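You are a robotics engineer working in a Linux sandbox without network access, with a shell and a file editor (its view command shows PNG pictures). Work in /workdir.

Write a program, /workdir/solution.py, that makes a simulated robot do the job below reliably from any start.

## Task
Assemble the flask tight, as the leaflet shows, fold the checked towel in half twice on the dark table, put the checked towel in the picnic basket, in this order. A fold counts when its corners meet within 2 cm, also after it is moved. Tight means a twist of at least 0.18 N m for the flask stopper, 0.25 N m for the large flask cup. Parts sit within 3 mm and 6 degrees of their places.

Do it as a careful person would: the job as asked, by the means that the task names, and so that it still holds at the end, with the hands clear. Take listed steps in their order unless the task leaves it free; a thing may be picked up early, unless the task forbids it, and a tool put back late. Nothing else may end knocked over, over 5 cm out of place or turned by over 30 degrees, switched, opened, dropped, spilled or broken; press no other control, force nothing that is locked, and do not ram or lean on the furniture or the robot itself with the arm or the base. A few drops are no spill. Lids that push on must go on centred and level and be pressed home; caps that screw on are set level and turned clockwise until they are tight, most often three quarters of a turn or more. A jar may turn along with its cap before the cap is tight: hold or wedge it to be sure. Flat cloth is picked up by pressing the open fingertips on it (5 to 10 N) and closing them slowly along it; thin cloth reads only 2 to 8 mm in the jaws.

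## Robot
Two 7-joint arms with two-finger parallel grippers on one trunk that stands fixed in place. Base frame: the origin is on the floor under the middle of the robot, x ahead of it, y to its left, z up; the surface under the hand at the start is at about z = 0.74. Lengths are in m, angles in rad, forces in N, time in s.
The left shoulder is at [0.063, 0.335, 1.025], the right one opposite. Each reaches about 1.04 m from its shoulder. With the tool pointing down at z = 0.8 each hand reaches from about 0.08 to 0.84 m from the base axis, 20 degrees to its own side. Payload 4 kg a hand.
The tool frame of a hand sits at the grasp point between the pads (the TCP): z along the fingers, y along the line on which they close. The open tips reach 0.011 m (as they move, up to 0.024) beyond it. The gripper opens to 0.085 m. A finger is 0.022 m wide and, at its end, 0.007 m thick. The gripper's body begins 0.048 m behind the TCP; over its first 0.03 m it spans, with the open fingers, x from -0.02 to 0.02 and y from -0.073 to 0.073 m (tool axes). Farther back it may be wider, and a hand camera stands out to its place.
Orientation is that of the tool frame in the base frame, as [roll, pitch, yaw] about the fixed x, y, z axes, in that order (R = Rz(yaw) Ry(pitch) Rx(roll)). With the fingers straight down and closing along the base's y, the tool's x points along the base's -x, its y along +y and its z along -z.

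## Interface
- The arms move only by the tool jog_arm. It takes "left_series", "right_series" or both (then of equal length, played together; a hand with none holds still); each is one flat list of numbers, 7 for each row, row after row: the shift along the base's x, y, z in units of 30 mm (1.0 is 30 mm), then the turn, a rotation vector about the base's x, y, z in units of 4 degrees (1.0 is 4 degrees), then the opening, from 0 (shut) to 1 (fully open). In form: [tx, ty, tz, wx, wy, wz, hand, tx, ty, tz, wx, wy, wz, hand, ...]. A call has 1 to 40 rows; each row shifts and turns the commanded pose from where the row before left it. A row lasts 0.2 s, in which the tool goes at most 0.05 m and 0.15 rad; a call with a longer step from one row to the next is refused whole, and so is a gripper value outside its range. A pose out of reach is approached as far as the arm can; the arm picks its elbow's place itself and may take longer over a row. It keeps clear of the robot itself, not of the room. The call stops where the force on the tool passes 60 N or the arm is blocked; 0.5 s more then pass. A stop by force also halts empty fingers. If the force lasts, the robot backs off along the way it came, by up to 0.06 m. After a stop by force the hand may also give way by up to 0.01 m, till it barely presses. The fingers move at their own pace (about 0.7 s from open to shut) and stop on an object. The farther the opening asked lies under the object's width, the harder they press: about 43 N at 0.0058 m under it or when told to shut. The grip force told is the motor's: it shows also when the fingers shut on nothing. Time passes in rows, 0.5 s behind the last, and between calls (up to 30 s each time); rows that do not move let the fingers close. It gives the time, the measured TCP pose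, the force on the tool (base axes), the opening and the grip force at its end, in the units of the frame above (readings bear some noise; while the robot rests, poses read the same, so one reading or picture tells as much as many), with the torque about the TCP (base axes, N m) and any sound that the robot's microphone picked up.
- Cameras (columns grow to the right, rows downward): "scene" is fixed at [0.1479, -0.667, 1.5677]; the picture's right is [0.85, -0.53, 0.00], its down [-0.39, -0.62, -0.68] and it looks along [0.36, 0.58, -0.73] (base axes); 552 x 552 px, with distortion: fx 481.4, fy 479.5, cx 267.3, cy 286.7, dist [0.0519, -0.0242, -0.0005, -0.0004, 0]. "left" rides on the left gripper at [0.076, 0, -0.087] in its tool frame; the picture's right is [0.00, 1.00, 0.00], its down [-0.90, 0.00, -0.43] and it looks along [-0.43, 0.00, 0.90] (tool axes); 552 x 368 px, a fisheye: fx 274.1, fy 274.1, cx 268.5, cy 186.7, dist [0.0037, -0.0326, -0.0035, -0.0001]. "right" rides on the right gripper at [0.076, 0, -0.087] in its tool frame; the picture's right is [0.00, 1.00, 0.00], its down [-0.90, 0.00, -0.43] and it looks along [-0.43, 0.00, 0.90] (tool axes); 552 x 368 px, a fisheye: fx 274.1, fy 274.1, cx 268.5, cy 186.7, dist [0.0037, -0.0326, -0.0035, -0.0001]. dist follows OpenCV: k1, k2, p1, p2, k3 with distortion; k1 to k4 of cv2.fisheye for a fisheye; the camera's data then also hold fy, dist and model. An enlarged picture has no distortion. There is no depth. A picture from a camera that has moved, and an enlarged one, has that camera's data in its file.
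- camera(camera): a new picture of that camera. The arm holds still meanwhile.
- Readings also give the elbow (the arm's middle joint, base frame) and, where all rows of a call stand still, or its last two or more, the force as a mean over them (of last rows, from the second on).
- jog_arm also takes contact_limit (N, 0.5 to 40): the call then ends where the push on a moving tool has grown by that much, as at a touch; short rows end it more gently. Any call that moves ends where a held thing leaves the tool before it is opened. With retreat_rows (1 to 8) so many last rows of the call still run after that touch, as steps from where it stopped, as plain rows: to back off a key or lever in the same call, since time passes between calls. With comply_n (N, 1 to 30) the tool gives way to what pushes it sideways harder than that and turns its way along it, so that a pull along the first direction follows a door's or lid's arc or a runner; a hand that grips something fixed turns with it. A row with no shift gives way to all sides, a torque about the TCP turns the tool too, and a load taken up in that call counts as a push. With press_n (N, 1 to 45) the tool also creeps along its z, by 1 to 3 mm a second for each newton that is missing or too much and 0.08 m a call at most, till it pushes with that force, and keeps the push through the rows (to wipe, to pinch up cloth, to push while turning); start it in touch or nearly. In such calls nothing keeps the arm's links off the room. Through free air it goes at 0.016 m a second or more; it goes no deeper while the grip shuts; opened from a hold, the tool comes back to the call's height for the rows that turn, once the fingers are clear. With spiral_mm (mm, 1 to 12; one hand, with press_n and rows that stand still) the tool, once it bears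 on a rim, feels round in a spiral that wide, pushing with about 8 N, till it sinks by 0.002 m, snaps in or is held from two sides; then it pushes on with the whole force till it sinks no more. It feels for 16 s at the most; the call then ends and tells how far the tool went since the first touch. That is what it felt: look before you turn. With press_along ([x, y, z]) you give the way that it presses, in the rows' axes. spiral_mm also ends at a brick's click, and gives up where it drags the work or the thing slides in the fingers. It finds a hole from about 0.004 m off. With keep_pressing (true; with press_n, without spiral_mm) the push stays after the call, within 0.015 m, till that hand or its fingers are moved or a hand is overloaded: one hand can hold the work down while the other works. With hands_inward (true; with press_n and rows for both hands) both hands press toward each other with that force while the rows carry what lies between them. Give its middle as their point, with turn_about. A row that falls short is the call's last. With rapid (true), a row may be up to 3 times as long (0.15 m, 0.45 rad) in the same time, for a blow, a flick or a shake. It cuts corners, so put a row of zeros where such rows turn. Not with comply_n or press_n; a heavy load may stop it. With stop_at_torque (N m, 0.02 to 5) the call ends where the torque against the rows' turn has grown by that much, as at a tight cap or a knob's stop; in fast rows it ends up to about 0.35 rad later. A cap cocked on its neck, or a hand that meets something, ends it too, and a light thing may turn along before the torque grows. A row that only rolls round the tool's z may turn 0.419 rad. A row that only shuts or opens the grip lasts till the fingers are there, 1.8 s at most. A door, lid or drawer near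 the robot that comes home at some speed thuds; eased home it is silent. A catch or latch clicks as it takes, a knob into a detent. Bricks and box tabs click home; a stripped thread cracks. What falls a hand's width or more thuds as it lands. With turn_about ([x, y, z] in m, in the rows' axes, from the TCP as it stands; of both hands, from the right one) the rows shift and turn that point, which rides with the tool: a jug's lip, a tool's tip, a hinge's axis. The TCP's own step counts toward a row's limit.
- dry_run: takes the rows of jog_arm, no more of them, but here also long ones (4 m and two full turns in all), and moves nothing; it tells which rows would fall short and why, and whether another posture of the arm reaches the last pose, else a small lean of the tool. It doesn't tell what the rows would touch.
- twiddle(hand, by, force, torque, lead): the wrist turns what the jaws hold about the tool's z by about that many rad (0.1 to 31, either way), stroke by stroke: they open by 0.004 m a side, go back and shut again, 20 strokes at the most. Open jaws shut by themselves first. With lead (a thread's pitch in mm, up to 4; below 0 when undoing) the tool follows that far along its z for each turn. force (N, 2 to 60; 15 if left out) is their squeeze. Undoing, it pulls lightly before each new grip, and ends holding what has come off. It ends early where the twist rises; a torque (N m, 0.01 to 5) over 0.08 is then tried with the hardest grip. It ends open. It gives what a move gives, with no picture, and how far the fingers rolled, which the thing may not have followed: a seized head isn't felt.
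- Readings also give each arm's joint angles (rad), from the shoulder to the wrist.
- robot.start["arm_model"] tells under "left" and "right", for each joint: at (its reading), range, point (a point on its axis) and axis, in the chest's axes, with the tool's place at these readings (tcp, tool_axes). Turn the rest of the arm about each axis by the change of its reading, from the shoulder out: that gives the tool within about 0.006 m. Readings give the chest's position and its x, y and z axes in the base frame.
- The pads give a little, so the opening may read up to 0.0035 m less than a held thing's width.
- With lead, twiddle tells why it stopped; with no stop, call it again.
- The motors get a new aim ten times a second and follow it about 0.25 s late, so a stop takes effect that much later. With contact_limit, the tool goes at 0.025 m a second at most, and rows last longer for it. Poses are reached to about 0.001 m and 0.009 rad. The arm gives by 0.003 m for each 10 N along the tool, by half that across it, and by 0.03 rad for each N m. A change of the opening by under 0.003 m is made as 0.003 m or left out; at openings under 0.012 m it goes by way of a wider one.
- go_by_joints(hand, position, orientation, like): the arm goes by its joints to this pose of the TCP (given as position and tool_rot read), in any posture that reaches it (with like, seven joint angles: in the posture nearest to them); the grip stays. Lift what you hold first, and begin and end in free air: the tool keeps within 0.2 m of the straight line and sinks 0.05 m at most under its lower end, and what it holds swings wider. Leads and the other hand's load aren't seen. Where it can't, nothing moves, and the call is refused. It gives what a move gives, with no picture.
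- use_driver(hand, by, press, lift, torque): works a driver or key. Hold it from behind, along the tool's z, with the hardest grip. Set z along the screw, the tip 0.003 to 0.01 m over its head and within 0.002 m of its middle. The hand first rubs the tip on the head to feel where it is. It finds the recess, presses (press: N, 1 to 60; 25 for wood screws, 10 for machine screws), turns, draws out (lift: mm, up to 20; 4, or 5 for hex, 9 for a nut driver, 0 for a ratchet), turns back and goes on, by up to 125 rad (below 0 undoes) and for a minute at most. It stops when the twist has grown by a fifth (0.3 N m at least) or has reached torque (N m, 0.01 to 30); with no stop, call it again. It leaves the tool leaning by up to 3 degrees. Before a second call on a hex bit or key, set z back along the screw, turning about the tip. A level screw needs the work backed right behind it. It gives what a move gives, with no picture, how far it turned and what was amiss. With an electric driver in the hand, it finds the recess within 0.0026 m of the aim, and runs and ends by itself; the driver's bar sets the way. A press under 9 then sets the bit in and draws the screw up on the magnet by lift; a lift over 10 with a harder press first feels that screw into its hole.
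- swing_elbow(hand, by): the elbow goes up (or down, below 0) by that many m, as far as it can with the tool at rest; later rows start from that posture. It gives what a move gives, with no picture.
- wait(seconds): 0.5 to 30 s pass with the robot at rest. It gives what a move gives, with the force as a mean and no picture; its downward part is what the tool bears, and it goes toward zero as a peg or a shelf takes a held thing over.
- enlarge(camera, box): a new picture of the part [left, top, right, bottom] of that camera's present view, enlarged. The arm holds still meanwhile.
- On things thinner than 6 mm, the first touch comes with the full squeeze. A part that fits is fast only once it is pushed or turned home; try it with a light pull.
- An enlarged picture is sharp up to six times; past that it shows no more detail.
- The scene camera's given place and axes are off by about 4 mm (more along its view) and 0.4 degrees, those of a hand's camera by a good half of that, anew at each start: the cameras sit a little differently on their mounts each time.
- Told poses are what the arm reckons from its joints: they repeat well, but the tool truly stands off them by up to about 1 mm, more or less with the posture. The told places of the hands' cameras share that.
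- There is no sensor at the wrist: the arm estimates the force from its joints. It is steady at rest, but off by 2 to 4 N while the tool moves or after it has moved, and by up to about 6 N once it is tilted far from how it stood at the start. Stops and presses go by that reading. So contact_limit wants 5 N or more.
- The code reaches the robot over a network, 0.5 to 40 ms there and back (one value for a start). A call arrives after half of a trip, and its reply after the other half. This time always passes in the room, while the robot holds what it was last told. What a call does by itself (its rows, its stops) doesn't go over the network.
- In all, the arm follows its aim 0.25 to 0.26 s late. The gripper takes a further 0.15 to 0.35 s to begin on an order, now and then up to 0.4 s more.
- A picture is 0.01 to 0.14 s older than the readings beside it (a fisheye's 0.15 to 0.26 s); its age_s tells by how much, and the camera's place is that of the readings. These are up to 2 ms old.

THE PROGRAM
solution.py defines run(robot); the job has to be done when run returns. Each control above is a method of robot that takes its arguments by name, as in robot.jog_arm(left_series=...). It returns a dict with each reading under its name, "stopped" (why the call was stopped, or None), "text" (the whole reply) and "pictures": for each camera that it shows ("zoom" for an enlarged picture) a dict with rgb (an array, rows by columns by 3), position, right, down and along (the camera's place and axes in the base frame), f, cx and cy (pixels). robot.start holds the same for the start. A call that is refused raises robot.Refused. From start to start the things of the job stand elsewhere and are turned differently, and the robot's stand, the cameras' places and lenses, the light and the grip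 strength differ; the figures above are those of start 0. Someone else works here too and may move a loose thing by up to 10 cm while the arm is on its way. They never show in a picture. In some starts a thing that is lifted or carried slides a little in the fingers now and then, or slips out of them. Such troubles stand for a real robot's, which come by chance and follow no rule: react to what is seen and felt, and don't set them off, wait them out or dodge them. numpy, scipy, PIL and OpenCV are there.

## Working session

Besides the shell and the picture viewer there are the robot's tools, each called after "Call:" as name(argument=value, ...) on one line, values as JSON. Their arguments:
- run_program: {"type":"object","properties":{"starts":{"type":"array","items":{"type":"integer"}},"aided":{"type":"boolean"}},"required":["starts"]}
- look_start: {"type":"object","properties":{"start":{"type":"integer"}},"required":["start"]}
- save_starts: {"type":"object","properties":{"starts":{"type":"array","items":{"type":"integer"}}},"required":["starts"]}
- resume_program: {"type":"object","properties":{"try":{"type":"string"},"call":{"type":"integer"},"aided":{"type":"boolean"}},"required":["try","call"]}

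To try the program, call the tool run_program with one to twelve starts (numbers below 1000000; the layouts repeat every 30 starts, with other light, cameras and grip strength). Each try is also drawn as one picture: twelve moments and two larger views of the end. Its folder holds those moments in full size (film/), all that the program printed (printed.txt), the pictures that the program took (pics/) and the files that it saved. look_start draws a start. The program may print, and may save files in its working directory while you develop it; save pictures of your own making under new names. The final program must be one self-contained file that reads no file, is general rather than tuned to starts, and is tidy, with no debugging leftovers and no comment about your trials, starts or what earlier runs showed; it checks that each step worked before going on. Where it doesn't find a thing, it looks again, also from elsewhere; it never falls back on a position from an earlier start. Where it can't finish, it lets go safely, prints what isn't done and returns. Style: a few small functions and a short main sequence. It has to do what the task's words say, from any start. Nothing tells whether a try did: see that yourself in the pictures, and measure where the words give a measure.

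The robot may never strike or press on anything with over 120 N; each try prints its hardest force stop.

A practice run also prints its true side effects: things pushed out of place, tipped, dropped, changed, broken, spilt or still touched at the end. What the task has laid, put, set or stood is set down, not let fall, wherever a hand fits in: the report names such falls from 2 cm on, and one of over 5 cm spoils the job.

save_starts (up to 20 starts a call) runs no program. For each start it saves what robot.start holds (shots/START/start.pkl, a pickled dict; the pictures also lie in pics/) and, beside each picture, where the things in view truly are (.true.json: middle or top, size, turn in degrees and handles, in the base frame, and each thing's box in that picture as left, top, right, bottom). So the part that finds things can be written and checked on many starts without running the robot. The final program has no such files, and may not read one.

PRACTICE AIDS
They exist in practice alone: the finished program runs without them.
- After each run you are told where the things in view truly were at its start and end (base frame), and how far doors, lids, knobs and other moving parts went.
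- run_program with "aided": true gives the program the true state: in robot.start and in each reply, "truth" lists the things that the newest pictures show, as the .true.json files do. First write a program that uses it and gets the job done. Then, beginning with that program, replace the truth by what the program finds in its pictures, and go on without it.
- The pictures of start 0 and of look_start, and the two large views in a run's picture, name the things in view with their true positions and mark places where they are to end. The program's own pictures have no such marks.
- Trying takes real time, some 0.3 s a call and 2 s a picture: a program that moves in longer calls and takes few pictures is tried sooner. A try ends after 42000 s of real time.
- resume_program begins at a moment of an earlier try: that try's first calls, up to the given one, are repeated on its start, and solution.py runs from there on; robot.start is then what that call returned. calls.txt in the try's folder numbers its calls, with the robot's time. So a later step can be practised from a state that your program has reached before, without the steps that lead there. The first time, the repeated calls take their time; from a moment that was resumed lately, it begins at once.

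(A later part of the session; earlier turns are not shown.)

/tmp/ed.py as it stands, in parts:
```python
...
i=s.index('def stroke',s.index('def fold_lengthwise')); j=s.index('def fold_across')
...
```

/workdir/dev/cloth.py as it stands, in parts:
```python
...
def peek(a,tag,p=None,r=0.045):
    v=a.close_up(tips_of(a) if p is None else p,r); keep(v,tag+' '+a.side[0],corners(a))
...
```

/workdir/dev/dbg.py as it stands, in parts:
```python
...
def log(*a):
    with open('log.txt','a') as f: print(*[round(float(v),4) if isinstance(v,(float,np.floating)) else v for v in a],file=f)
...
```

Call:
run_program(starts=[40,41,42,45,46,47,48,49,50,51,52,59], aided=true)

```text
start 40: the program ran to its end; ended at 557 s after 278 calls; force stops 0; side effects: none; picture: runs/074_start40/film.png
truly, at the start (base frame, m): tea flask middle [0.381, 0.576, 0.821], turned -138.0 degrees; cork sleeve middle [0.571, 0.578, 0.77], turned -44.0 degrees; grip band middle [0.655, 0.423, 0.749], turned 121.0 degrees; shoulder ring middle [0.45, 0.469, 0.745], turned -96.0 degrees; leaf infuser middle [0.7, 0.544, 0.765], turned -175.0 degrees; stopper seal middle [0.468, 0.6, 0.746], turned 11.0 degrees; small flask cup middle [0.573, 0.494, 0.764], turned 87.0 degrees; flask stopper middle [0.57, 0.21, 0.751], turned 7.0 degrees; large flask cup middle [0.375, 0.381, 0.771], turned 101.0 degrees; checked towel middle [0.473, 0.101, 0.763], its own corners [[0.474, 0.151, 0.741], [0.536, 0.076, 0.778], [0.483, 0.091, 0.795], [0.385, 0.195, 0.741]], 24% lying open; dark table top [0.58, 0.61, 0.74], turned -90.0 degrees; picnic basket top [0.609, -0.241, 0.745], turned -87.0 degrees; flask leaflet middle [0.704, 0.102, 0.883], turned -92.0 degrees
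truly, at the end (base frame, m): tea flask middle [0.381, 0.576, 0.821], turned -138.0 degrees; cork sleeve middle [0.571, 0.578, 0.77], turned -44.0 degrees; grip band middle [0.79, 0.55, 0.749], turned 172.0 degrees; shoulder ring middle [0.791, 0.62, 0.745], turned -62.0 degrees; leaf infuser middle [0.7, 0.544, 0.765], turned -175.0 degrees; stopper seal middle [0.468, 0.6, 0.746], turned 11.0 degrees; small flask cup middle [0.791, 0.69, 0.764], turned 113.0 degrees; flask stopper middle [0.721, 0.69, 0.752], turned 67.0 degrees; large flask cup middle [0.789, 0.482, 0.771], turned 41.0 degrees; checked towel middle [0.608, -0.247, 0.749], its own corners [[0.701, -0.159, 0.746], [0.703, -0.166, 0.747], [0.699, -0.163, 0.746], [0.694, -0.154, 0.76]], 27% lying open; dark table top [0.58, 0.61, 0.74], turned -90.0 degrees; picnic basket top [0.609, -0.241, 0.745], turned -87.0 degrees

start 41: the program ran to its end; ended at 655 s after 324 calls; force stops 0; side effects: none; picture: runs/074_start41/film.png
truly, at the start (base frame, m): tea flask middle [0.366, 0.185, 0.821], turned 81.0 degrees; cork sleeve middle [0.52, 0.201, 0.77], turned -58.0 degrees; grip band middle [0.614, 0.002, 0.749], turned -47.0 degrees; shoulder ring middle [0.716, 0.263, 0.745], turned 36.0 degrees; leaf infuser middle [0.615, 0.16, 0.765], turned 133.0 degrees; stopper seal middle [0.502, 0.098, 0.746], turned -23.0 degrees; small flask cup middle [0.544, 0.468, 0.764], turned 153.0 degrees; flask stopper middle [0.607, 0.259, 0.751], turned 106.0 degrees; large flask cup middle [0.687, 0.415, 0.771], turned 130.0 degrees; checked towel middle [0.517, -0.142, 0.761], its own corners [[0.517, -0.114, 0.741], [0.616, -0.177, 0.772], [0.525, -0.165, 0.801], [0.464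, -0.027, 0.741]], 25% lying open; dark table top [0.58, 0.41, 0.74], turned -90.0 degrees; picnic basket top [0.552, -0.463, 0.745], turned -95.0 degrees; flask leaflet middle [0.768, -0.107, 0.883], turned -90.0 degrees; red airlock middle [0.63, 0.543, 0.778], turned -90.0 degrees
truly, at the end (base frame, m): tea flask middle [0.791, 0.491, 0.821], turned 106.0 degrees; cork sleeve middle [0.79, 0.351, 0.77], turned -49.0 degrees; grip band middle [0.7, 0.491, 0.749], turned 56.0 degrees; shoulder ring middle [0.716, 0.263, 0.745], turned 36.0 degrees; leaf infuser middle [0.791, 0.28, 0.765], turned 81.0 degrees; stopper seal middle [0.79, 0.21, 0.746], turned -65.0 degrees; small flask cup middle [0.544, 0.468, 0.764], turned 153.0 degrees; flask stopper middle [0.791, 0.422, 0.752], turned -116.0 degrees; large flask cup middle [0.687, 0.415, 0.771], turned 130.0 degrees; checked towel middle [0.548, -0.473, 0.749], its own corners [[0.659, -0.416, 0.746], [0.656, -0.4, 0.748], [0.655, -0.396, 0.75], [0.644, -0.405, 0.746]], 26% lying open; dark table top [0.58, 0.41, 0.74], turned -90.0 degrees; picnic basket top [0.552, -0.463, 0.745], turned -95.0 degrees; yellow vented lid middle [0.415, 0.59, 0.75], turned -90.0 degrees; picnic basket middle [0.552, -0.463, 0.767], turned -95.0 degrees; airlock bell middle [0.51, 0.6, 0.755], turned -90.0 degrees; red airlock middle [0.63, 0.543, 0.778], turned -90.0 degrees

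start 42: the program ran to its end; ended at 853 s after 410 calls; force stops 0; side effects: none; picture: runs/074_start42/film.png
truly, at the start (base frame, m): tea flask middle [0.564, 0.301, 0.821], turned 52.0 degrees; cork sleeve middle [0.536, 0.502, 0.77], turned 9.0 degrees; grip band middle [0.666, 0.397, 0.749], turned -152.0 degrees; shoulder ring middle [0.424, 0.451, 0.745], turned -61.0 degrees; leaf infuser middle [0.556, 0.219, 0.765], turned 48.0 degrees; stopper seal middle [0.455, 0.242, 0.746], turned 55.0 degrees; small flask cup middle [0.383, 0.142, 0.764], turned -137.0 degrees; flask stopper middle [0.516, 0.382, 0.751], turned -104.0 degrees; large flask cup middle [0.477, 0.112, 0.771], turned -2.0 degrees; checked towel middle [0.414, -0.094, 0.763], its own corners [[0.407, -0.053, 0.741], [0.509, -0.171, 0.785], [0.422, -0.101, 0.806], [0.326, 0.011, 0.741]], 25% lying open; dark table top [0.53, 0.46, 0.74], turned -90.0 degrees; picnic basket top [0.495, -0.382, 0.745], turned -83.0 degrees; red airlock middle [0.58, 0.593, 0.778], turned -90.0 degrees; blue airlock middle [0.58, 0.655, 0.778], turned -90.0 degrees; airlock bell middle [0.46, 0.65, 0.755], turned -90.0 degrees; yellow vented lid middle [0.365, 0.64, 0.75], turned -90.0 degrees
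truly, at the end (base frame, m): tea flask middle [0.74, 0.542, 0.821], turned 120.0 degrees; cork sleeve middle [0.536, 0.502, 0.77], turned 9.0 degrees; grip band middle [0.666, 0.397, 0.749], turned -152.0 degrees; shoulder ring middle [0.424, 0.451, 0.745], turned -61.0 degrees; leaf infuser middle [0.741, 0.33, 0.765], turned -47.0 degrees; stopper seal middle [0.741, 0.402, 0.746], turned -82.0 degrees; small flask cup middle [0.68, 0.511, 0.764], turned -42.0 degrees; flask stopper middle [0.741, 0.471, 0.752], turned -61.0 degrees; large flask cup middle [0.74, 0.26, 0.771], turned -53.0 degrees; checked towel middle [0.494, -0.388, 0.749], its own corners [[0.583, -0.3, 0.746], [0.583, -0.303, 0.748], [0.576, -0.298, 0.746], [0.58, -0.3, 0.749]], 26% lying open; dark table top [0.53, 0.46, 0.74], turned -90.0 degrees; picnic basket top [0.495, -0.382, 0.745], turned -83.0 degrees; picnic basket middle [0.495, -0.382, 0.767], turned -83.0 degrees; red airlock middle [0.58, 0.593, 0.778], turned -90.0 degrees; airlock bell middle [0.46, 0.65, 0.755], turned -90.0 degrees; yellow vented lid middle [0.365, 0.64, 0.75], turned -90.0 degrees
the fingers did not get the towel; trying again

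start 45: the program ran to its end; ended at 697 s after 350 calls; force stops 0; side effects: none; picture: runs/074_start45/film.png
truly, at the start (base frame, m): tea flask middle [0.64, 0.106, 0.821], turned 16.0 degrees; cork sleeve middle [0.655, 0.365, 0.77], turned -96.0 degrees; grip band middle [0.434, 0.069, 0.749], turned -135.0 degrees; shoulder ring middle [0.658, 0.235, 0.745], turned 38.0 degrees; leaf infuser middle [0.757, 0.337, 0.765], turned -141.0 degrees; stopper seal middle [0.429, 0.299, 0.746], turned 125.0 degrees; small flask cup middle [0.819, 0.179, 0.764], turned -174.0 degrees; flask stopper middle [0.399, 0.197, 0.751], turned -72.0 degrees; large flask cup middle [0.548, 0.032, 0.771], turned 21.0 degrees; checked towel middle [0.505, -0.215, 0.765], its own corners [[0.504, -0.18, 0.741], [0.584, -0.319, 0.76], [0.504, -0.223, 0.79], [0.46, -0.096, 0.741]], 25% lying open; dark table top [0.63, 0.36, 0.74], turned -90.0 degrees; picnic basket top [0.575, -0.497, 0.745], turned -91.0 degrees; yellow vented lid middle [0.465, 0.54, 0.75], turned -90.0 degrees; red vented lid middle [0.465, 0.615, 0.75], turned -90.0 degrees; blue vented lid middle [0.465, 0.69, 0.75], turned -90.0 degrees
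truly, at the end (base frame, m): tea flask middle [0.842, 0.44, 0.821], turned 34.0 degrees; cork sleeve middle [0.841, 0.372, 0.77], turned -36.0 degrees; grip band middle [0.791, 0.252, 0.749], turned -109.0 degrees; shoulder ring middle [0.771, 0.411, 0.745], turned 90.0 degrees; leaf infuser middle [0.757, 0.335, 0.765], turned -142.0 degrees; stopper seal middle [0.84, 0.301, 0.746], turned 168.0 degrees; small flask cup middle [0.819, 0.179, 0.764], turned -174.0 degrees; flask stopper middle [0.84, 0.109, 0.752], turned -149.0 degrees; large flask cup middle [0.699, 0.442, 0.771], turned 141.0 degrees; checked towel middle [0.566, -0.506, 0.749], its own corners [[0.667, -0.426, 0.756], [0.67, -0.444, 0.753], [0.66, -0.429, 0.748], [0.665, -0.427, 0.757]], 26% lying open; dark table top [0.63, 0.36, 0.74], turned -90.0 degrees; picnic basket top [0.575, -0.497, 0.745], turned -91.0 degrees; yellow vented lid middle [0.465, 0.54, 0.75], turned -90.0 degrees; red vented lid middle [0.465, 0.615, 0.75], turned -90.0 degrees; airlock bell middle [0.56, 0.55, 0.755], turned -90.0 degrees; picnic basket middle [0.575, -0.497, 0.767], turned -91.0 degrees

start 46: the program ran to its end; ended at 450 s after 287 calls; force stops 1, the hardest at 60 N; side effects: none; picture: runs/074_start46/film.png
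truly, at the start (base frame, m): tea flask middle [0.568, 0.369, 0.821], turned -153.0 degrees; cork sleeve middle [0.55, 0.044, 0.77], turned 85.0 degrees; grip band middle [0.439, 0.459, 0.749], turned -89.0 degrees; shoulder ring middle [0.398, 0.36, 0.745], turned -64.0 degrees; leaf infuser middle [0.496, 0.267, 0.765], turned -171.0 degrees; stopper seal middle [0.671, 0.3, 0.746], turned 101.0 degrees; small flask cup middle [0.46, 0.058, 0.764], turned 155.0 degrees; flask stopper middle [0.37, 0.17, 0.751], turned 26.0 degrees; large flask cup middle [0.468, 0.173, 0.771], turned 143.0 degrees; checked towel middle [0.447, -0.24, 0.762], its own corners [[0.447, -0.212, 0.741], [0.523, -0.366, 0.741], [0.454, -0.258, 0.809], [0.38, -0.13, 0.741]], 27% lying open; dark table top [0.53, 0.36, 0.74], turned -90.0 degrees; picnic basket top [0.44, -0.484, 0.745], turned -92.0 degrees; red airlock middle [0.58, 0.493, 0.778], turned -90.0 degrees; flask leaflet middle [0.714, -0.165, 0.883], turned -90.0 degrees; blue airlock middle [0.58, 0.555, 0.778], turned -90.0 degrees; airlock bell middle [0.46, 0.55, 0.755], turned -90.0 degrees
truly, at the end (base frame, m): tea flask middle [0.741, 0.441, 0.821], turned -96.0 degrees; cork sleeve middle [0.611, 0.032, 0.77], turned 34.0 degrees; grip band middle [0.439, 0.459, 0.749], turned -89.0 degrees; shoulder ring middle [0.74, 0.37, 0.745], turned -55.0 degrees; leaf infuser middle [0.648, 0.282, 0.756], turned 18.0 degrees; stopper seal middle [0.673, 0.3, 0.746], turned 100.0 degrees; small flask cup middle [0.62, 0.086, 0.764], turned 165.0 degrees; large flask cup middle [0.626, 0.176, 0.771], turned 142.0 degrees; checked towel middle [0.421, -0.008, 0.744], its own corners [[0.26, -0.219, 0.748], [0.286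, 0.202, 0.741], [0.574, 0.19, 0.741], [0.572, -0.216, 0.741]], 91% lying open; dark table top [0.53, 0.36, 0.74], turned -90.0 degrees; picnic basket top [0.44, -0.497, 0.745], turned -95.0 degrees; flask leaflet middle [0.714, -0.165, 0.883], turned -90.0 degrees
the fingers did not get the towel; trying again

start 47: the program ran to its end; ended at 1109 s after 491 calls; force stops 0; side effects: none; picture: runs/074_start47/film.png
truly, at the start (base frame, m): tea flask middle [0.514, -0.006, 0.821], turned -78.0 degrees; cork sleeve middle [0.386, 0.451, 0.77], turned 150.0 degrees; grip band middle [0.595, 0.31, 0.749], turned -57.0 degrees; shoulder ring middle [0.531, 0.112, 0.745], turned 73.0 degrees; leaf infuser middle [0.687, 0.191, 0.765], turned -102.0 degrees; stopper seal middle [0.313, 0.267, 0.746], turned 115.0 degrees; small flask cup middle [0.537, 0.222, 0.764], turned 0.0 degrees; flask stopper middle [0.399, 0.183, 0.751], turned -17.0 degrees; large flask cup middle [0.458, 0.346, 0.771], turned 149.0 degrees; checked towel middle [0.487, -0.207, 0.764], its own corners [[0.494, -0.179, 0.741], [0.558, -0.321, 0.745], [0.483, -0.218, 0.814], [0.444, -0.081, 0.741]], 26% lying open; dark table top [0.53, 0.36, 0.74], turned -90.0 degrees; picnic basket top [0.441, -0.488, 0.745], turned -86.0 degrees; flask leaflet middle [0.713, -0.164, 0.883], turned -89.0 degrees
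truly, at the end (base frame, m): tea flask middle [0.74, 0.301, 0.821], turned 161.0 degrees; cork sleeve middle [0.386, 0.451, 0.77], turned 150.0 degrees; grip band middle [0.739, 0.37, 0.749], turned 72.0 degrees; shoulder ring middle [0.671, 0.301, 0.745], turned 125.0 degrees; leaf infuser middle [0.687, 0.191, 0.765], turned -102.0 degrees; stopper seal middle [0.669, 0.439, 0.746], turned -91.0 degrees; small flask cup middle [0.739, 0.14, 0.764], turned -155.0 degrees; flask stopper middle [0.67, 0.369, 0.752], turned 163.0 degrees; large flask cup middle [0.74, 0.44, 0.771], turned -143.0 degrees; checked towel middle [0.544, -0.024, 0.745], its own corners [[0.573, -0.285, 0.741], [0.386, 0.054, 0.741], [0.603, 0.231, 0.758], [0.405, -0.125, 0.75]], 50% lying open; dark table top [0.53, 0.36, 0.74], turned -90.0 degrees; picnic basket top [0.441, -0.488, 0.745], turned -86.0 degrees; flask leaflet middle [0.713, -0.164, 0.883], turned -89.0 degrees; red airlock middle [0.58, 0.493, 0.778], turned -90.0 degrees; picnic basket middle [0.441, -0.488, 0.767], turned -86.0 degrees; blue airlock middle [0.58, 0.555, 0.778], turned -90.0 degrees

start 48: the program ran to its end; ended at 804 s after 405 calls; force stops 0; side effects: none; picture: runs/074_start48/film.png
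truly, at the start (base frame, m): tea flask middle [0.555, 0.114, 0.821], turned 180.0 degrees; cork sleeve middle [0.698, 0.335, 0.77], turned -180.0 degrees; grip band middle [0.491, 0.338, 0.749], turned 86.0 degrees; shoulder ring middle [0.68, 0.235, 0.745], turned 165.0 degrees; leaf infuser middle [0.579, 0.235, 0.765], turned -169.0 degrees; stopper seal middle [0.416, 0.083, 0.746], turned -172.0 degrees; small flask cup middle [0.405, 0.301, 0.764], turned -164.0 degrees; flask stopper middle [0.673, 0.085, 0.751], turned -81.0 degrees; large flask cup middle [0.444, 0.015, 0.771], turned -79.0 degrees; checked towel middle [0.521, -0.234, 0.761], its own corners [[0.55, -0.176, 0.741], [0.569, -0.349, 0.755], [0.521, -0.259, 0.781], [0.485, -0.125, 0.741]], 24% lying open; dark table top [0.58, 0.31, 0.74], turned -90.0 degrees; picnic basket top [0.543, -0.528, 0.745], turned -80.0 degrees; flask leaflet middle [0.743, -0.175, 0.883], turned -91.0 degrees; picnic basket middle [0.543, -0.528, 0.767], turned -80.0 degrees
truly, at the end (base frame, m): tea flask middle [0.791, 0.39, 0.821], turned -155.0 degrees; cork sleeve middle [0.79, 0.239, 0.77], turned 146.0 degrees; grip band middle [0.79, 0.31, 0.749], turned 26.0 degrees; shoulder ring middle [0.73, 0.35, 0.745], turned -152.0 degrees; leaf infuser middle [0.79, 0.1, 0.765], turned 174.0 degrees; stopper seal middle [0.72, 0.209, 0.746], turned -104.0 degrees; small flask cup middle [0.79, 0.17, 0.764], turned 101.0 degrees; flask stopper middle [0.72, 0.28, 0.752], turned 167.0 degrees; large flask cup middle [0.72, 0.141, 0.771], turned -44.0 degrees; checked towel middle [0.504, -0.537, 0.768], its own corners [[0.657, -0.541, 0.767], [0.642, -0.542, 0.755], [0.378, -0.55, 0.789], [0.536, -0.526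, 0.747]], 27% lying open; dark table top [0.58, 0.31, 0.74], turned -90.0 degrees; picnic basket top [0.543, -0.528, 0.745], turned -80.0 degrees; yellow vented lid middle [0.415, 0.49, 0.75], turned -90.0 degrees; airlock bell middle [0.51, 0.5, 0.755], turned -90.0 degrees; red vented lid middle [0.415, 0.565, 0.75], turned -90.0 degrees; airlock bell middle [0.51, 0.57, 0.755], turned -90.0 degrees

start 49: the program ran to its end; ended at 1047 s after 467 calls; force stops 0; side effects: none; picture: runs/074_start49/film.png
truly, at the start (base frame, m): tea flask middle [0.487, 0.413, 0.821], turned 30.0 degrees; cork sleeve middle [0.514, 0.315, 0.77], turned 24.0 degrees; grip band middle [0.643, 0.377, 0.749], turned -122.0 degrees; shoulder ring middle [0.668, 0.251, 0.745], turned -30.0 degrees; leaf infuser middle [0.31, 0.01, 0.765], turned 172.0 degrees; stopper seal middle [0.508, 0.104, 0.746], turned 13.0 degrees; small flask cup middle [0.532, 0.03, 0.764], turned 139.0 degrees; flask stopper middle [0.343, 0.18, 0.751], turned -2.0 degrees; large flask cup middle [0.477, 0.2, 0.771], turned 90.0 degrees; checked towel middle [0.45, -0.216, 0.763], its own corners [[0.463, -0.171, 0.741], [0.532, -0.266, 0.775], [0.451, -0.222, 0.798], [0.401, -0.108, 0.741]], 24% lying open; dark table top [0.53, 0.36, 0.74], turned -90.0 degrees; picnic basket top [0.537, -0.42, 0.745], turned -86.0 degrees; flask leaflet middle [0.662, -0.059, 0.883], turned -90.0 degrees; red airlock middle [0.58, 0.493, 0.778], turned -90.0 degrees; blue airlock middle [0.58, 0.555, 0.778], turned -90.0 degrees; airlock bell middle [0.46, 0.55, 0.755], turned -90.0 degrees
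truly, at the end (base frame, m): tea flask middle [0.487, 0.413, 0.821], turned 30.0 degrees; cork sleeve middle [0.74, 0.371, 0.77], turned -148.0 degrees; grip band middle [0.74, 0.441, 0.749], turned -62.0 degrees; shoulder ring middle [0.668, 0.251, 0.745], turned -30.0 degrees; leaf infuser middle [0.599, 0.441, 0.765], turned -50.0 degrees; stopper seal middle [0.67, 0.441, 0.746], turned 90.0 degrees; small flask cup middle [0.671, 0.371, 0.764], turned -75.0 degrees; flask stopper middle [0.741, 0.23, 0.752], turned 153.0 degrees; large flask cup middle [0.74, 0.301, 0.771], turned -21.0 degrees; checked towel middle [0.534, -0.422, 0.749], its own corners [[0.623, -0.328, 0.755], [0.625, -0.345, 0.747], [0.638, -0.349, 0.746], [0.626, -0.334, 0.746]], 27% lying open; dark table top [0.53, 0.36, 0.74], turned -90.0 degrees; picnic basket top [0.549, -0.411, 0.745], turned -86.0 degrees; airlock bell middle [0.46, 0.55, 0.755], turned -90.0 degrees; red airlock middle [0.58, 0.493, 0.778], turned -90.0 degrees; yellow vented lid middle [0.365, 0.54, 0.75], turned -90.0 degrees; blue airlock middle [0.58, 0.555, 0.778], turned -90.0 degrees
the towel did not follow both hands; trying again
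the towel did not follow both hands; trying again
the towel did not follow both hands; trying again
the towel did not follow both hands; trying again

start 50: the program ran to its end; ended at 506 s after 261 calls; force stops 0; side effects: none; picture: runs/074_start50/film.png
truly, at the start (base frame, m): tea flask middle [0.619, 0.173, 0.821], turned -26.0 degrees; cork sleeve middle [0.658, 0.443, 0.77], turned 177.0 degrees; grip band middle [0.439, 0.304, 0.749], turned 82.0 degrees; shoulder ring middle [0.457, 0.167, 0.745], turned 24.0 degrees; leaf infuser middle [0.513, 0.253, 0.765], turned -25.0 degrees; stopper seal middle [0.379, 0.19, 0.746], turned 152.0 degrees; small flask cup middle [0.476, 0.503, 0.764], turned 160.0 degrees; flask stopper middle [0.354, 0.108, 0.751], turned -80.0 degrees; large flask cup middle [0.562, 0.396, 0.771], turned 62.0 degrees; checked towel middle [0.477, -0.181, 0.762], its own corners [[0.482, -0.14, 0.741], [0.557, -0.296, 0.741], [0.488, -0.208, 0.808], [0.414, -0.083, 0.741]], 26% lying open; dark table top [0.58, 0.41, 0.74], turned -90.0 degrees; picnic basket top [0.505, -0.447, 0.745], turned -92.0 degrees; red airlock middle [0.63, 0.543, 0.778], turned -90.0 degrees; yellow vented lid middle [0.415, 0.59, 0.75], turned -90.0 degrees; airlock bell middle [0.51, 0.6, 0.755], turned -90.0 degrees; blue airlock middle [0.63, 0.605, 0.778], turned -90.0 degrees
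truly, at the end (base frame, m): tea flask middle [0.79, 0.49, 0.821], turned -8.0 degrees; cork sleeve middle [0.657, 0.442, 0.77], turned 178.0 degrees; grip band middle [0.791, 0.349, 0.749], turned 150.0 degrees; shoulder ring middle [0.729, 0.379, 0.745], turned 50.0 degrees; leaf infuser middle [0.733, 0.274, 0.765], turned -69.0 degrees; stopper seal middle [0.791, 0.231, 0.746], turned 125.0 degrees; small flask cup middle [0.476, 0.503, 0.764], turned 160.0 degrees; flask stopper middle [0.72, 0.489, 0.752], turned -46.0 degrees; large flask cup middle [0.79, 0.418, 0.771], turned 133.0 degrees; checked towel middle [0.502, -0.45, 0.749], its own corners [[0.609, -0.373, 0.746], [0.597, -0.378, 0.746], [0.609, -0.388, 0.751], [0.612, -0.377, 0.748]], 26% lying open; dark table top [0.58, 0.41, 0.74], turned -90.0 degrees; picnic basket top [0.505, -0.447, 0.745], turned -92.0 degrees; picnic basket middle [0.505, -0.447, 0.767], turned -92.0 degrees; yellow vented lid middle [0.415, 0.59, 0.75], turned -90.0 degrees; airlock bell middle [0.51, 0.6, 0.755], turned -90.0 degrees; red airlock middle [0.63, 0.543, 0.778], turned -90.0 degrees

start 51: the program ran to its end; ended at 770 s after 311 calls; force stops 0; side effects: none; picture: runs/074_start51/film.png
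truly, at the start (base frame, m): tea flask middle [0.706, -0.241, 0.821], turned 68.0 degrees; cork sleeve middle [0.659, -0.045, 0.77], turned 108.0 degrees; grip band middle [0.606, -0.37, 0.749], turned 127.0 degrees; shoulder ring middle [0.545, -0.215, 0.745], turned -152.0 degrees; leaf infuser middle [0.581, 0.064, 0.765], turned -137.0 degrees; stopper seal middle [0.597, -0.137, 0.746], turned -46.0 degrees; small flask cup middle [0.422, 0.036, 0.764], turned -177.0 degrees; flask stopper middle [0.462, -0.341, 0.751], turned 5.0 degrees; large flask cup middle [0.491, -0.037, 0.771], turned 13.0 degrees; checked towel middle [0.465, -0.547, 0.763], its own corners [[0.482, -0.486, 0.741], [0.564, -0.601, 0.792], [0.47, -0.572, 0.803], [0.427, -0.438, 0.741]], 25% lying open; dark table top [0.58, 0.01, 0.74], turned -90.0 degrees; picnic basket top [0.528, -0.856, 0.745], turned -90.0 degrees; flask leaflet middle [0.759, -0.511, 0.883], turned -90.0 degrees; red airlock middle [0.63, 0.143, 0.778], turned -90.0 degrees
truly, at the end (base frame, m): tea flask middle [0.706, -0.24, 0.821], turned 68.0 degrees; cork sleeve middle [0.791, -0.12, 0.77], turned 151.0 degrees; grip band middle [0.743, -0.17, 0.749], turned -70.0 degrees; shoulder ring middle [0.72, 0.02, 0.745], turned -135.0 degrees; leaf infuser middle [0.79, 0.09, 0.765], turned -137.0 degrees; stopper seal middle [0.721, 0.09, 0.746], turned 74.0 degrees; small flask cup middle [0.791, 0.019, 0.764], turned -177.0 degrees; flask stopper middle [0.721, -0.05, 0.752], turned 39.0 degrees; large flask cup middle [0.791, -0.05, 0.771], turned 39.0 degrees; checked towel middle [0.491, -0.181, 0.742], its own corners [[0.423, 0.036, 0.741], [0.42, -0.399, 0.741], [0.417, -0.395, 0.742], [0.418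, 0.037, 0.741]], 51% lying open; dark table top [0.58, 0.01, 0.74], turned -90.0 degrees; picnic basket top [0.528, -0.856, 0.745], turned -90.0 degrees; red airlock middle [0.63, 0.143, 0.778], turned -90.0 degrees; airlock bell middle [0.51, 0.2, 0.755], turned -90.0 degrees; blue airlock middle [0.63, 0.205, 0.778], turned -90.0 degrees; drying block middle [0.63, 0.205, 0.753], turned -90.0 degrees
the fingers did not get the towel; trying again
the fingers did not get the towel; trying again
the fingers did not get the towel; trying again

start 52: the program ran to its end; ended at 655 s after 352 calls; force stops 0; side effects: none; picture: runs/074_start52/film.png
truly, at the start (base frame, m): tea flask middle [0.511, 0.04, 0.821], turned 51.0 degrees; cork sleeve middle [0.673, 0.335, 0.77], turned 95.0 degrees; grip band middle [0.848, 0.136, 0.749], turned 159.0 degrees; shoulder ring middle [0.672, 0.21, 0.745], turned 57.0 degrees; leaf infuser middle [0.518, 0.306, 0.765], turned -73.0 degrees; stopper seal middle [0.467, 0.226, 0.746], turned -147.0 degrees; small flask cup middle [0.776, 0.05, 0.764], turned -139.0 degrees; flask stopper middle [0.558, 0.214, 0.751], turned -28.0 degrees; large flask cup middle [0.675, 0.041, 0.771], turned -152.0 degrees; checked towel middle [0.601, -0.244, 0.762], its own corners [[0.595, -0.181, 0.741], [0.718, -0.317, 0.741], [0.614, -0.255, 0.797], [0.53, -0.156, 0.741]], 25% lying open; dark table top [0.68, 0.31, 0.74], turned -90.0 degrees; picnic basket top [0.592, -0.452, 0.745], turned -95.0 degrees; picnic basket middle [0.592, -0.452, 0.767], turned -95.0 degrees
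truly, at the end (base frame, m): tea flask middle [0.894, 0.39, 0.821], turned 80.0 degrees; cork sleeve middle [0.89, 0.32, 0.77], turned 116.0 degrees; grip band middle [0.848, 0.136, 0.749], turned 159.0 degrees; shoulder ring middle [0.821, 0.29, 0.745], turned 78.0 degrees; leaf infuser middle [0.891, 0.25, 0.765], turned -47.0 degrees; stopper seal middle [0.831, 0.361, 0.746], turned -105.0 degrees; small flask cup middle [0.83, 0.21, 0.764], turned -125.0 degrees; flask stopper middle [0.891, 0.08, 0.752], turned -45.0 degrees; large flask cup middle [0.831, 0.039, 0.771], turned 166.0 degrees; checked towel middle [0.566, -0.448, 0.758], its own corners [[0.707, -0.399, 0.746], [0.696, -0.427, 0.746], [0.456, -0.494, 0.752], [0.607, -0.461, 0.765]], 26% lying open; dark table top [0.68, 0.31, 0.74], turned -90.0 degrees; picnic basket top [0.599, -0.457, 0.745], turned -104.0 degrees; yellow vented lid middle [0.515, 0.49, 0.75], turned -90.0 degrees; red vented lid middle [0.515, 0.565, 0.75], turned -90.0 degrees; picnic basket middle [0.599, -0.457, 0.767], turned -104.0 degrees; airlock bell middle [0.61, 0.5, 0.755], turned -90.0 degrees
the fingers did not get the towel; trying again

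start 59: the program ran to its end; ended at 412 s after 271 calls; force stops 0; side effects: picnic towel is still touched; picture: runs/074_start59/film.png
truly, at the start (base frame, m): tea flask middle [0.539, -0.053, 0.821], turned -166.0 degrees; cork sleeve middle [0.582, 0.069, 0.77], turned -106.0 degrees; grip band middle [0.282, 0.222, 0.749], turned 81.0 degrees; shoulder ring middle [0.572, 0.21, 0.745], turned -8.0 degrees; leaf infuser middle [0.48, 0.101, 0.765], turned 62.0 degrees; stopper seal middle [0.489, -0.178, 0.746], turned 41.0 degrees; small flask cup middle [0.339, -0.15, 0.764], turned 10.0 degrees; flask stopper middle [0.653, 0.144, 0.751], turned -77.0 degrees; large flask cup middle [0.403, 0.09, 0.771], turned 106.0 degrees; checked towel middle [0.39, -0.349, 0.763], its own corners [[0.41, -0.282, 0.741], [0.461, -0.457, 0.741], [0.375, -0.369, 0.815], [0.358, -0.236, 0.741]], 26% lying open; dark table top [0.48, 0.21, 0.74], turned -90.0 degrees; picnic basket top [0.426, -0.602, 0.745], turned -90.0 degrees; flask leaflet middle [0.664, -0.315, 0.883], turned -90.0 degrees; red airlock middle [0.53, 0.343, 0.778], turned -90.0 degrees
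truly, at the end (base frame, m): tea flask middle [0.262, 0.275, 0.767], turned -90.0 degrees; cork sleeve middle [0.629, 0.062, 0.77], turned -116.0 degrees; grip band middle [0.281, 0.211, 0.749], turned 87.0 degrees; shoulder ring middle [0.604, 0.205, 0.745], turned -10.0 degrees; leaf infuser middle [0.564, 0.121, 0.765], turned -159.0 degrees; stopper seal middle [0.52, -0.149, 0.746], turned 17.0 degrees; small flask cup middle [0.569, -0.142, 0.764], turned -3.0 degrees; flask stopper middle [0.653, 0.144, 0.751], turned -77.0 degrees; large flask cup middle [0.574, 0.078, 0.771], turned 88.0 degrees; checked towel middle [0.185, 0.017, 0.881], its own corners [[0.191, -0.074, 0.796], [0.158, -0.057, 0.809], [0.155, -0.052, 0.779], [0.174, -0.058, 0.777]], 6% lying open; dark table top [0.48, 0.21, 0.74], turned -90.0 degrees; picnic basket top [0.426, -0.602, 0.745], turned -90.0 degrees; yellow vented lid middle [0.315, 0.39, 0.75], turned -90.0 degrees; airlock bell middle [0.41, 0.4, 0.755], turned -90.0 degrees
```

```bash
cd /workdir && cat > dev/flow.py <<'E'
import re,glob,sys
for d in sorted(glob.glob(f'/workdir/runs/{sys.argv[1]}_start*')):
    out=[]
    for l in open(d+'/log.txt'):
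        if l.startswith('SIGHT'): out.append('|%s a%s'%(l.split()[1],re.search(r'area (\S+)',l)[1][1:4]))
        elif 'taut' in l: out.append('T'+l.split()[1][2:])
        elif 'MISHAP' in l and out: out.append('M')
        elif 'stroked' in l and out[-1]!='S': out.append('S')
        elif '!!' in l and out: out.append('!!')
        elif 'max gap' in l: out.append('[%s]'%l.split()[5])
        elif 'clamped r' in l: out.append('clamp'+l.split()[2])
        elif 'FAILED' in l: out.append(l.strip()[:70])
    print(d.split('start')[-1],' '.join(out))
E
python3 dev/flow.py 074; grep -h '!!' runs/074_*/log.txt | cut -c1-170 | head -30
```

```text
40 |0 a.23 T261 |1 a.62 T427 |2 a.55 T270 |3 a.91 S |4 a.94 T401 |5 a.83 |6 a.49 [436] |7 a.25 [18] clamp4.1/32 [12] [20]
41 |0 a.25 T230 |1 a.33 T313 |2 a.69 !! T332 |3 a.77 S |4 a.81 T413 |5 a.89 S |6 a.89 |7 a.50 [438] |8 a.25 [17] clamp4.0/28 [23] [21]
42 |0 a.25 T259 |1 a.70 !! !! !! M |2 a.72 T247 |3 a.65 T220 |4 a.92 S |5 a.98 T432 |6 a.73 T357 |7 a.97 T405 |8 a.88 S |9 a.91 T386 |10 a.98 |11 a.50 [438] |12 a.25 [10] clamp4.1/36 [14] [9]
45 |0 a.27 T494 |1 a.54 T409 |2 a.46 T464 |3 a.37 T491 |4 a.44 !! T326 |5 a.71 T406 |6 a.97 S |7 a.00 T413 |8 a.90 |9 a.50 [439] |10 a.25 [14] clamp4.4/25 [22] !! [19]
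46 |0 a.26 !! T491 |1 a.54 !! !! M |2 a.54 T204 |3 a.88 S |4 a.93 FAILED the towel is out of reach
47 |0 a.27 T361 |1 a.60 T246 |2 a.75 T247 |3 a.78 T301 |4 a.79 T280 |5 a.76 !! T251 |6 a.83 T378 |7 a.86 S |8 a.87 T380 |9 a.92 S |10 a.92 T374 |11 a.79 S |12 a.82 T369 |13 a.83 S |14 a.83 T373 |15 a.76 S |16 a.75 T444 |17 a.57 T475 FAILED the towel would not lie flat
48 |0 a.25 T393 |1 a.46 T386 |2 a.67 T349 |3 a.88 S |4 a.91 T373 |5 a.83 S |6 a.80 T375 |7 a.96 S |8 a.98 T400 |9 a.89 |10 a.50 [434] |11 a.30 [135] clamp3.5/31 [256] [280]
49 |0 a.25 !! T523 M |1 a.41 T469 M |2 a.41 T355 |3 a.69 T444 M |4 a.41 !! T521 |5 a.53 !! M |6 a.41 T473 |7 a.52 T190 |8 a.84 S |9 a.91 T220 |10 a.85 S |11 a.87 |12 a.51 [434] |13 a.25 [21] clamp4.4/27 [29] [27]
50 |0 a.26 T368 |1 a.47 T377 |2 a.80 T415 |3 a.89 |4 a.50 [438] |5 a.25 [12] clamp4.0/26 [33] [16]
51 |0 a.26 !! !! !! !! M |1 a.27 T428 |2 a.56 !! M |3 a.55 M |4 a.55 T387 |5 a.90 S |6 a.95 |7 a.50 [436] !! FAILED the hands were stopped on their way to the towel
52 |0 a.25 !! M |1 a.26 T481 |2 a.58 T204 |3 a.88 T407 |4 a.93 |5 a.50 [438] !! |6 a.25 [32] clamp3.1/22 [264] [268]
59 |0 a.28 T428 |1 a.55 T250 |2 a.98 |3 a.52 [435] FAILED the towel is out of reach
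   !! 343.4 ['stopped in row 3 (left hand): the held thing left the tool; the commanded pose is now the measured one']
   !! 251.2 ['stopped in row 11 (left hand): the held thing left the tool; the commanded pose is now the measured one']
   !! 272.3 ['stopped in row 3 (right hand): the held thing left the tool; the commanded pose is now the measured one']
   !! 279.4 ['stopped in row 13 (right hand): the held thing left the tool; the commanded pose is now the measured one']
   !! 398.1 ['stopped in row 11 (left hand): the held thing left the tool; the commanded pose is now the measured one']
   !! 688.0 ['right hand out of reach, approached as far as the arm can: row 4 (row 4: joint 4, 6 at its end (1 is at the shoulder); short by 0.']
   !! 67.4 ['stopped in row 4 (left hand): the held thing left the tool; the commanded pose is now the measured one']
   !! 260.1 ['stopped in row 4 (right hand): the force on the tool passed its limit at 60 N (the readings are from after the stop); the commande']
   !! 305.2 ['stopped in row 13 (right hand): the held thing left the tool; the commanded pose is now the measured one']
   !! 317.2 ['stopped in row 8 (right hand): the held thing left the tool; the commanded pose is now the measured one']
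   !! 504.5 ['stopped in row 10 (left hand): the held thing left the tool; the commanded pose is now the measured one']
   !! 45.0 ['left hand out of reach, approached as far as the arm can: row 33 (row 33: joint 6 at its end (1 is at the shoulder); short by 0.01']
   !! 276.9 ['stopped in row 3 (right hand): the held thing left the tool; the commanded pose is now the measured one']
   !! 516.5 ['stopped in row 7 (right hand): the held thing left the tool; the commanded pose is now the measured one']
   !! 583.3 ['stopped in row 11 (left hand): the held thing left the tool; the commanded pose is now the measured one']
   !! 97.7 ['stopped in row 11 (left hand): the held thing left the tool; the commanded pose is now the measured one']
   !! 249.6 ['stopped in row 15 (left hand): the held thing left the tool; the commanded pose is now the measured one']
   !! 291.2 ['stopped in row 16 (left hand): the held thing left the tool; the commanded pose is now the measured one']
   !! 341.5 ['stopped in row 15 (left hand): the held thing left the tool; the commanded pose is now the measured one']
   !! 400.6 ['stopped in row 17 (left hand): the held thing left the tool; the commanded pose is now the measured one']
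   !! 511.3 ['stopped in row 1 (right hand): the held thing left the tool; the commanded pose is now the measured one']
   !! 769.6 ['right hand out of reach, approached as far as the arm can: row 8 (row 8: joint 4 at its end (1 is at the shoulder); short by 0.043']
   !! 49.9 ['stopped in row 7 (left hand): the held thing left the tool; the commanded pose is now the measured one']
   !! 275.9 ['right hand out of reach, approached as far as the arm can: row 3 (row 3: joint 4 at its end (1 is at the shoulder); short by 0.011']
   !! 546.9 ['left hand out of reach, approached as far as the arm can: row 8 (row 8: joint 4 at its end (1 is at the shoulder); short by 0.018 ']
   !! 32.2 ['stopped in row 20 (left hand): the arm was blocked; the commanded pose is now the measured one'] [[0.3878, 0.3681, 1.2859], [0.6847, 0.2786, 1.0256], [-0.094
```

```bash
cd /workdir; cat dev/signed.py; for s in 40 41 42 45 48 49 50 52; do echo "== $s"; grep -E "^SIGHT|^RESULT" runs/074_start$s/log.txt | sed -e 's/real [0-9]*//' | awk '/RESULT/{n++} {a[NR]=$0; r[NR]=n} END{for(i=1;i<=NR;i++) if((r[i]==0&&r[i+2]==1&&r[i+1]==0)||(a[i]~/SIGHT/&&r[i+1]>r[i])||i==NR) print a[i]}' | cut -c1-170; done
```

```text
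import glob,sys,re,json,numpy as np
for d in sorted(glob.glob(f'/workdir/runs/{sys.argv[1]}_start*'),key=lambda d:int(d.split('start')[1])):
    L=open(d+'/log.txt').read().split('\n'); R=[np.array(json.loads(re.search(r'\[\[.*\]\]',l)[0])) for l in L if l.startswith('RESULT') and '[[' in l]
    w=[l.strip() for l in L if 'widths' in l][-1:]
    print(d.split('start')[1],[l for l in L if l.startswith('layout')][0][:26],*w)
    for k,c in enumerate(R[:int(sys.argv[2])]):
        if k==0:
            o=np.argsort(-c[:,1]); out=[]
            for p in (o[:2],o[2:]):
                b,t=sorted(p,key=lambda i:c[i,2]); out.append(f'bot{b}{c[b].tolist()} top-bot{(c[t]-c[b]).tolist()}')
            print('    F1',*out)
        else:
            o=np.argsort(c[:,2],kind='stable'); print('    R%d'%k,c[o[0]].tolist(),*[f'{i}:{(c[i]-c[o[0]]).tolist()}' for i in o])
== 40
SIGHT 5 size [264. 432.] area 0.836 miss [2, 2, 4, 2] t 401.4  [[566,352,3],[579,-74,25],[339,-73,1],[352,357,11]] open 0.85 
SIGHT 6 size [159. 433.] area 0.496 miss [7, 1, 3, 0] t 445.4  [[426,360,1],[424,-75,2],[418,-76,4],[423,355,13]] open 0.51 
SIGHT 7 size [220. 162.] area 0.252 miss [6, 8, 4, 5] t 492.6  [[382,17,1],[379,22,2],[381,20,1],[390,16,15]] open 0.26 
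RESULT t 557.0  [[701,-159,6],[703,-166,7],[699,-163,6],[694,-154,20]] open 0.27 
== 41
SIGHT 6 size [281. 443.] area 0.893 miss [-3, 3, 3, 2] t 496.3  [[631,-190,19],[619,234,5],[355,236,1],[374,-199,14]] open 0.89 
SIGHT 7 size [161. 440.] area 0.503 miss [6, 3, 2, 3] t 541.3  [[423,-220,5],[422,216,1],[417,218,2],[422,-218,17]] open 0.51 
SIGHT 8 size [218. 168.] area 0.254 miss [3, 9, 3, 9] t 591.1  [[372,-69,1],[377,-83,3],[379,-84,3],[386,-79,1]] open 0.26 
RESULT t 655.1  [[659,-416,6],[656,-400,8],[655,-396,10],[644,-405,6]] open 0.26 
== 42
SIGHT 10 size [312. 432.] area 0.987 miss [1, 3, 4, 9] t 692.1  [[604,206,17],[626,-219,1],[315,-227,5],[313,205,1]] open 0.97 
SIGHT 11 size [158. 440.] area 0.501 miss [5, 5, 2, 1] t 729.8  [[420,223,1],[420,-212,6],[418,-215,11],[416,217,1]] open 0.51 
SIGHT 12 size [222. 160.] area 0.252 miss [5, 6, 3, 6] t 779.4  [[320,-73,1],[323,-64,4],[326,-71,1],[322,-72,4]] open 0.26 
RESULT t 852.5  [[583,-300,6],[583,-303,8],[576,-298,6],[580,-300,9]] open 0.26 
== 45
SIGHT 8 size [286. 444.] area 0.905 miss [2, 3, -1, 14] t 530.3  [[666,210,24],[677,-204,18],[421,-237,1],[402,198,1]] open 0.89 
SIGHT 9 size [160. 440.] area 0.505 miss [9, 4, 1, 1] t 571.1  [[448,217,7],[451,-216,1],[443,-222,1],[443,214,5]] open 0.52 
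SIGHT 10 size [225. 161.] area 0.251 miss [3, 7, 6, 5] t 627.8  [[421,-74,13],[421,-65,7],[430,-75,2],[423,-73,14]] open 0.26 
RESULT t 697.3  [[667,-426,16],[670,-444,13],[660,-429,8],[665,-427,17]] open 0.26 
== 48
SIGHT 9 size [284. 435.] area 0.898 miss [4, 4, 1, -3] t 652.9  [[620,215,3],[639,-202,15],[373,-224,1],[368,212,1]] open 0.9 
SIGHT 10 size [158. 436.] area 0.502 miss [6, 7, -1, 3] t 692.5  [[423,219,1],[429,-204,1],[418,-215,5],[419,218,1]] open 0.52 
SIGHT 11 size [256. 212.] area 0.305 miss [18, 13, 13, 11] t 738.3  [[312,59,10],[316,54,11],[350,-42,6],[363,-66,2]] open 0.31 
RESULT t 803.7  [[657,-541,27],[642,-542,15],[378,-550,49],[536,-526,7]] open 0.27 
== 49
SIGHT 11 size [292. 440.] area 0.879 miss [3, 2, -4, 18] t 883.6  [[292,315,1],[291,-118,1],[589,-96,1],[580,278,10]] open 0.87 
SIGHT 12 size [163. 443.] area 0.513 miss [4, 5, 3, -2] t 922.9  [[378,214,2],[380,-218,7],[383,-220,6],[381,214,1]] open 0.52 
SIGHT 13 size [223. 167.] area 0.252 miss [5, 8, 11, 11] t 976.8  [[329,-75,5],[329,-63,1],[318,-58,1],[327,-74,1]] open 0.26 
RESULT t 1046.6  [[623,-328,15],[625,-345,7],[638,-349,6],[626,-334,6]] open 0.27 
== 50
SIGHT 3 size [287. 438.] area 0.895 miss [2, 8, -1, 3] t 339.4  [[367,201,1],[406,-229,15],[653,-214,17],[635,217,6]] open 0.89 
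SIGHT 4 size [160. 437.] area 0.503 miss [3, 9, 0, -1] t 378.7  [[416,220,1],[421,-211,17],[425,-218,1],[420,219,1]] open 0.51 
SIGHT 5 size [217. 161.] area 0.252 miss [1, 4, 4, 6] t 444.1  [[347,-58,4],[356,-55,1],[349,-46,5],[347,-57,2]] open 0.26 
RESULT t 506.1  [[609,-373,6],[597,-378,6],[609,-388,11],[612,-377,8]] open 0.26 
== 52
SIGHT 4 size [300. 452.] area 0.936 miss [8, 4, 3, 0] t 445.4  [[735,209,25],[738,-206,17],[485,-225,1],[487,210,1]] open 0.88 
SIGHT 5 size [161. 434.] area 0.500 miss [6, 4, 2, -1] t 484.0  [[494,217,1],[496,-220,3],[490,-221,5],[489,212,5]] open 0.5 
SIGHT 6 size [220. 172.] area 0.259 miss [23, 6, 13, 10] t 592.9  [[463,-42,1],[471,-11,1],[489,-27,1],[464,-37,7]] open 0.28 
RESULT t 654.6  [[707,-399,6],[696,-427,6],[456,-494,12],[607,-461,25]] open 0.26 
```

```bash
cd /workdir && for s in 48 52; do echo "== $s"; awk '/^RESULT/{n++} n>=1' runs/074_start$s/log.txt | sed -e 's/real [0-9]*//' -e 's/array//g' | cut -c1-190 | grep -v -E "drift|max gap"; done; python3 - <<'E'
import cv2,numpy as np
ims=[cv2.imread(f'/workdir/runs/074_start{s}/peek.png') for s in (48,52)]
ims=[cv2.resize(i,None,fx=0.8,fy=0.8,interpolation=cv2.INTER_AREA) for i in ims]
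cv2.imwrite('/tmp/m.png',np.vstack(ims)); print([i.shape for i in ims])
E
```

```text
== 48
RESULT t 692.5  [[423,219,1],[429,-204,1],[418,-215,5],[419,218,1]] open 0.52 
    lifted 46 l 3.8/23
    clamped l 3.8/24 r 9.5/31
   turned t 717.0  [[488,-9,1],[525,-2,1],[495,-95,33],[517,-107,46]] open 0.08 
     [([499.,  45., 221.]), ([501., -43., 228.])]
elbow reset right [-0.11   0.463 -0.761  1.3    0.314  1.499 -0.618]
SIGHT 11 size [256. 212.] area 0.305 miss [18, 13, 13, 11] t 738.3  [[312,59,10],[316,54,11],[350,-42,6],[363,-66,2]] open 0.31 
RESULT t 738.3  [[312,59,10],[316,54,11],[350,-42,6],[363,-66,2]] open 0.31 
   pushed -4 t 745.7  [[299,63,-4],[303,58,-2],[334,-39,6],[347,-64,2]] open 0.3 
   pushed -29 t 747.6  [[281,69,-18],[295,61,-25],[308,-36,5],[320,-61,2]] open 0.3 
    clamped r 3.5/31
   lifted t 781.8  [[416,68,318],[420,59,303],[370,69,10],[427,53,201]] open 0.11 
basket [ 0.5588 -0.5283  0.1566] [ 0.5394 -0.5326  0.1619] [0.1416 0.2014 0.0392 0.2253]
RESULT t 793.5  [[634,-538,53],[628,-538,40],[378,-550,48],[536,-527,6]] open 0.25 
RESULT t 803.7  [[657,-541,27],[642,-542,15],[378,-550,49],[536,-526,7]] open 0.27 
== 52
RESULT t 484.0  [[494,217,1],[496,-220,3],[490,-221,5],[489,212,5]] open 0.5 
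    lifted 46 l 2.5/21
    lifted 51 l 2.8/22
    lifted 57 l 3.1/22
    clamped l 3.1/22 r 4.3/22
   !! 546.9 ['left hand out of reach, approached as far as the arm can: row 8 (row 8: joint 4 at its end (1 is at the shoulder); short by 0.018 ']
   turned t 552.2  [[569,-91,44],[574,-58,43],[578,-75,59],[557,-74,47]] open 0.06 
     [([572.,  45., 228.]), ([572., -41., 229.])]
elbow reset left [-0.127  0.864 -1.274  0.887  0.845  1.805 -0.74 ]
elbow reset right [ 0.787  0.874  1.47   0.944  2.206 -1.885 -2.918]
SIGHT 6 size [220. 172.] area 0.259 miss [23, 6, 13, 10] t 592.9  [[463,-42,1],[471,-11,1],[489,-27,1],[464,-37,7]] open 0.28 
RESULT t 592.9  [[463,-42,1],[471,-11,1],[489,-27,1],[464,-37,7]] open 0.28 
   pushed 32 t 600.5  [[451,-44,1],[459,-13,1],[477,-29,1],[452,-38,7]] open 0.26 
   pushed 4 t 602.5  [[424,-46,1],[431,-15,1],[450,-30,1],[425,-40,7]] open 0.26 
   pushed -24 t 604.4  [[398,-46,-8],[408,-15,-9],[422,-31,1],[398,-41,-1]] open 0.26 
   pushed -31 t 605.8  [[393,-45,-13],[402,-15,-10],[416,-31,0],[392,-41,-3]] open 0.26 
    clamped r 3.1/22
   lifted t 632.0  [[517,-45,299],[515,-14,287],[447,89,81],[581,-7,286]] open 0.11 
basket [ 0.6061 -0.4609 -0.2337] [ 0.5895 -0.4578 -0.242 ] [0.1366 0.2045 0.1169 0.2056]
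RESULT t 644.3  [[701,-397,29],[689,-427,22],[456,-494,12],[607,-459,25]] open 0.24 
RESULT t 654.6  [[707,-399,6],[696,-427,6],[456,-494,12],[607,-461,25]] open 0.26 
[(720, 960, 3), (720, 960, 3)]
```

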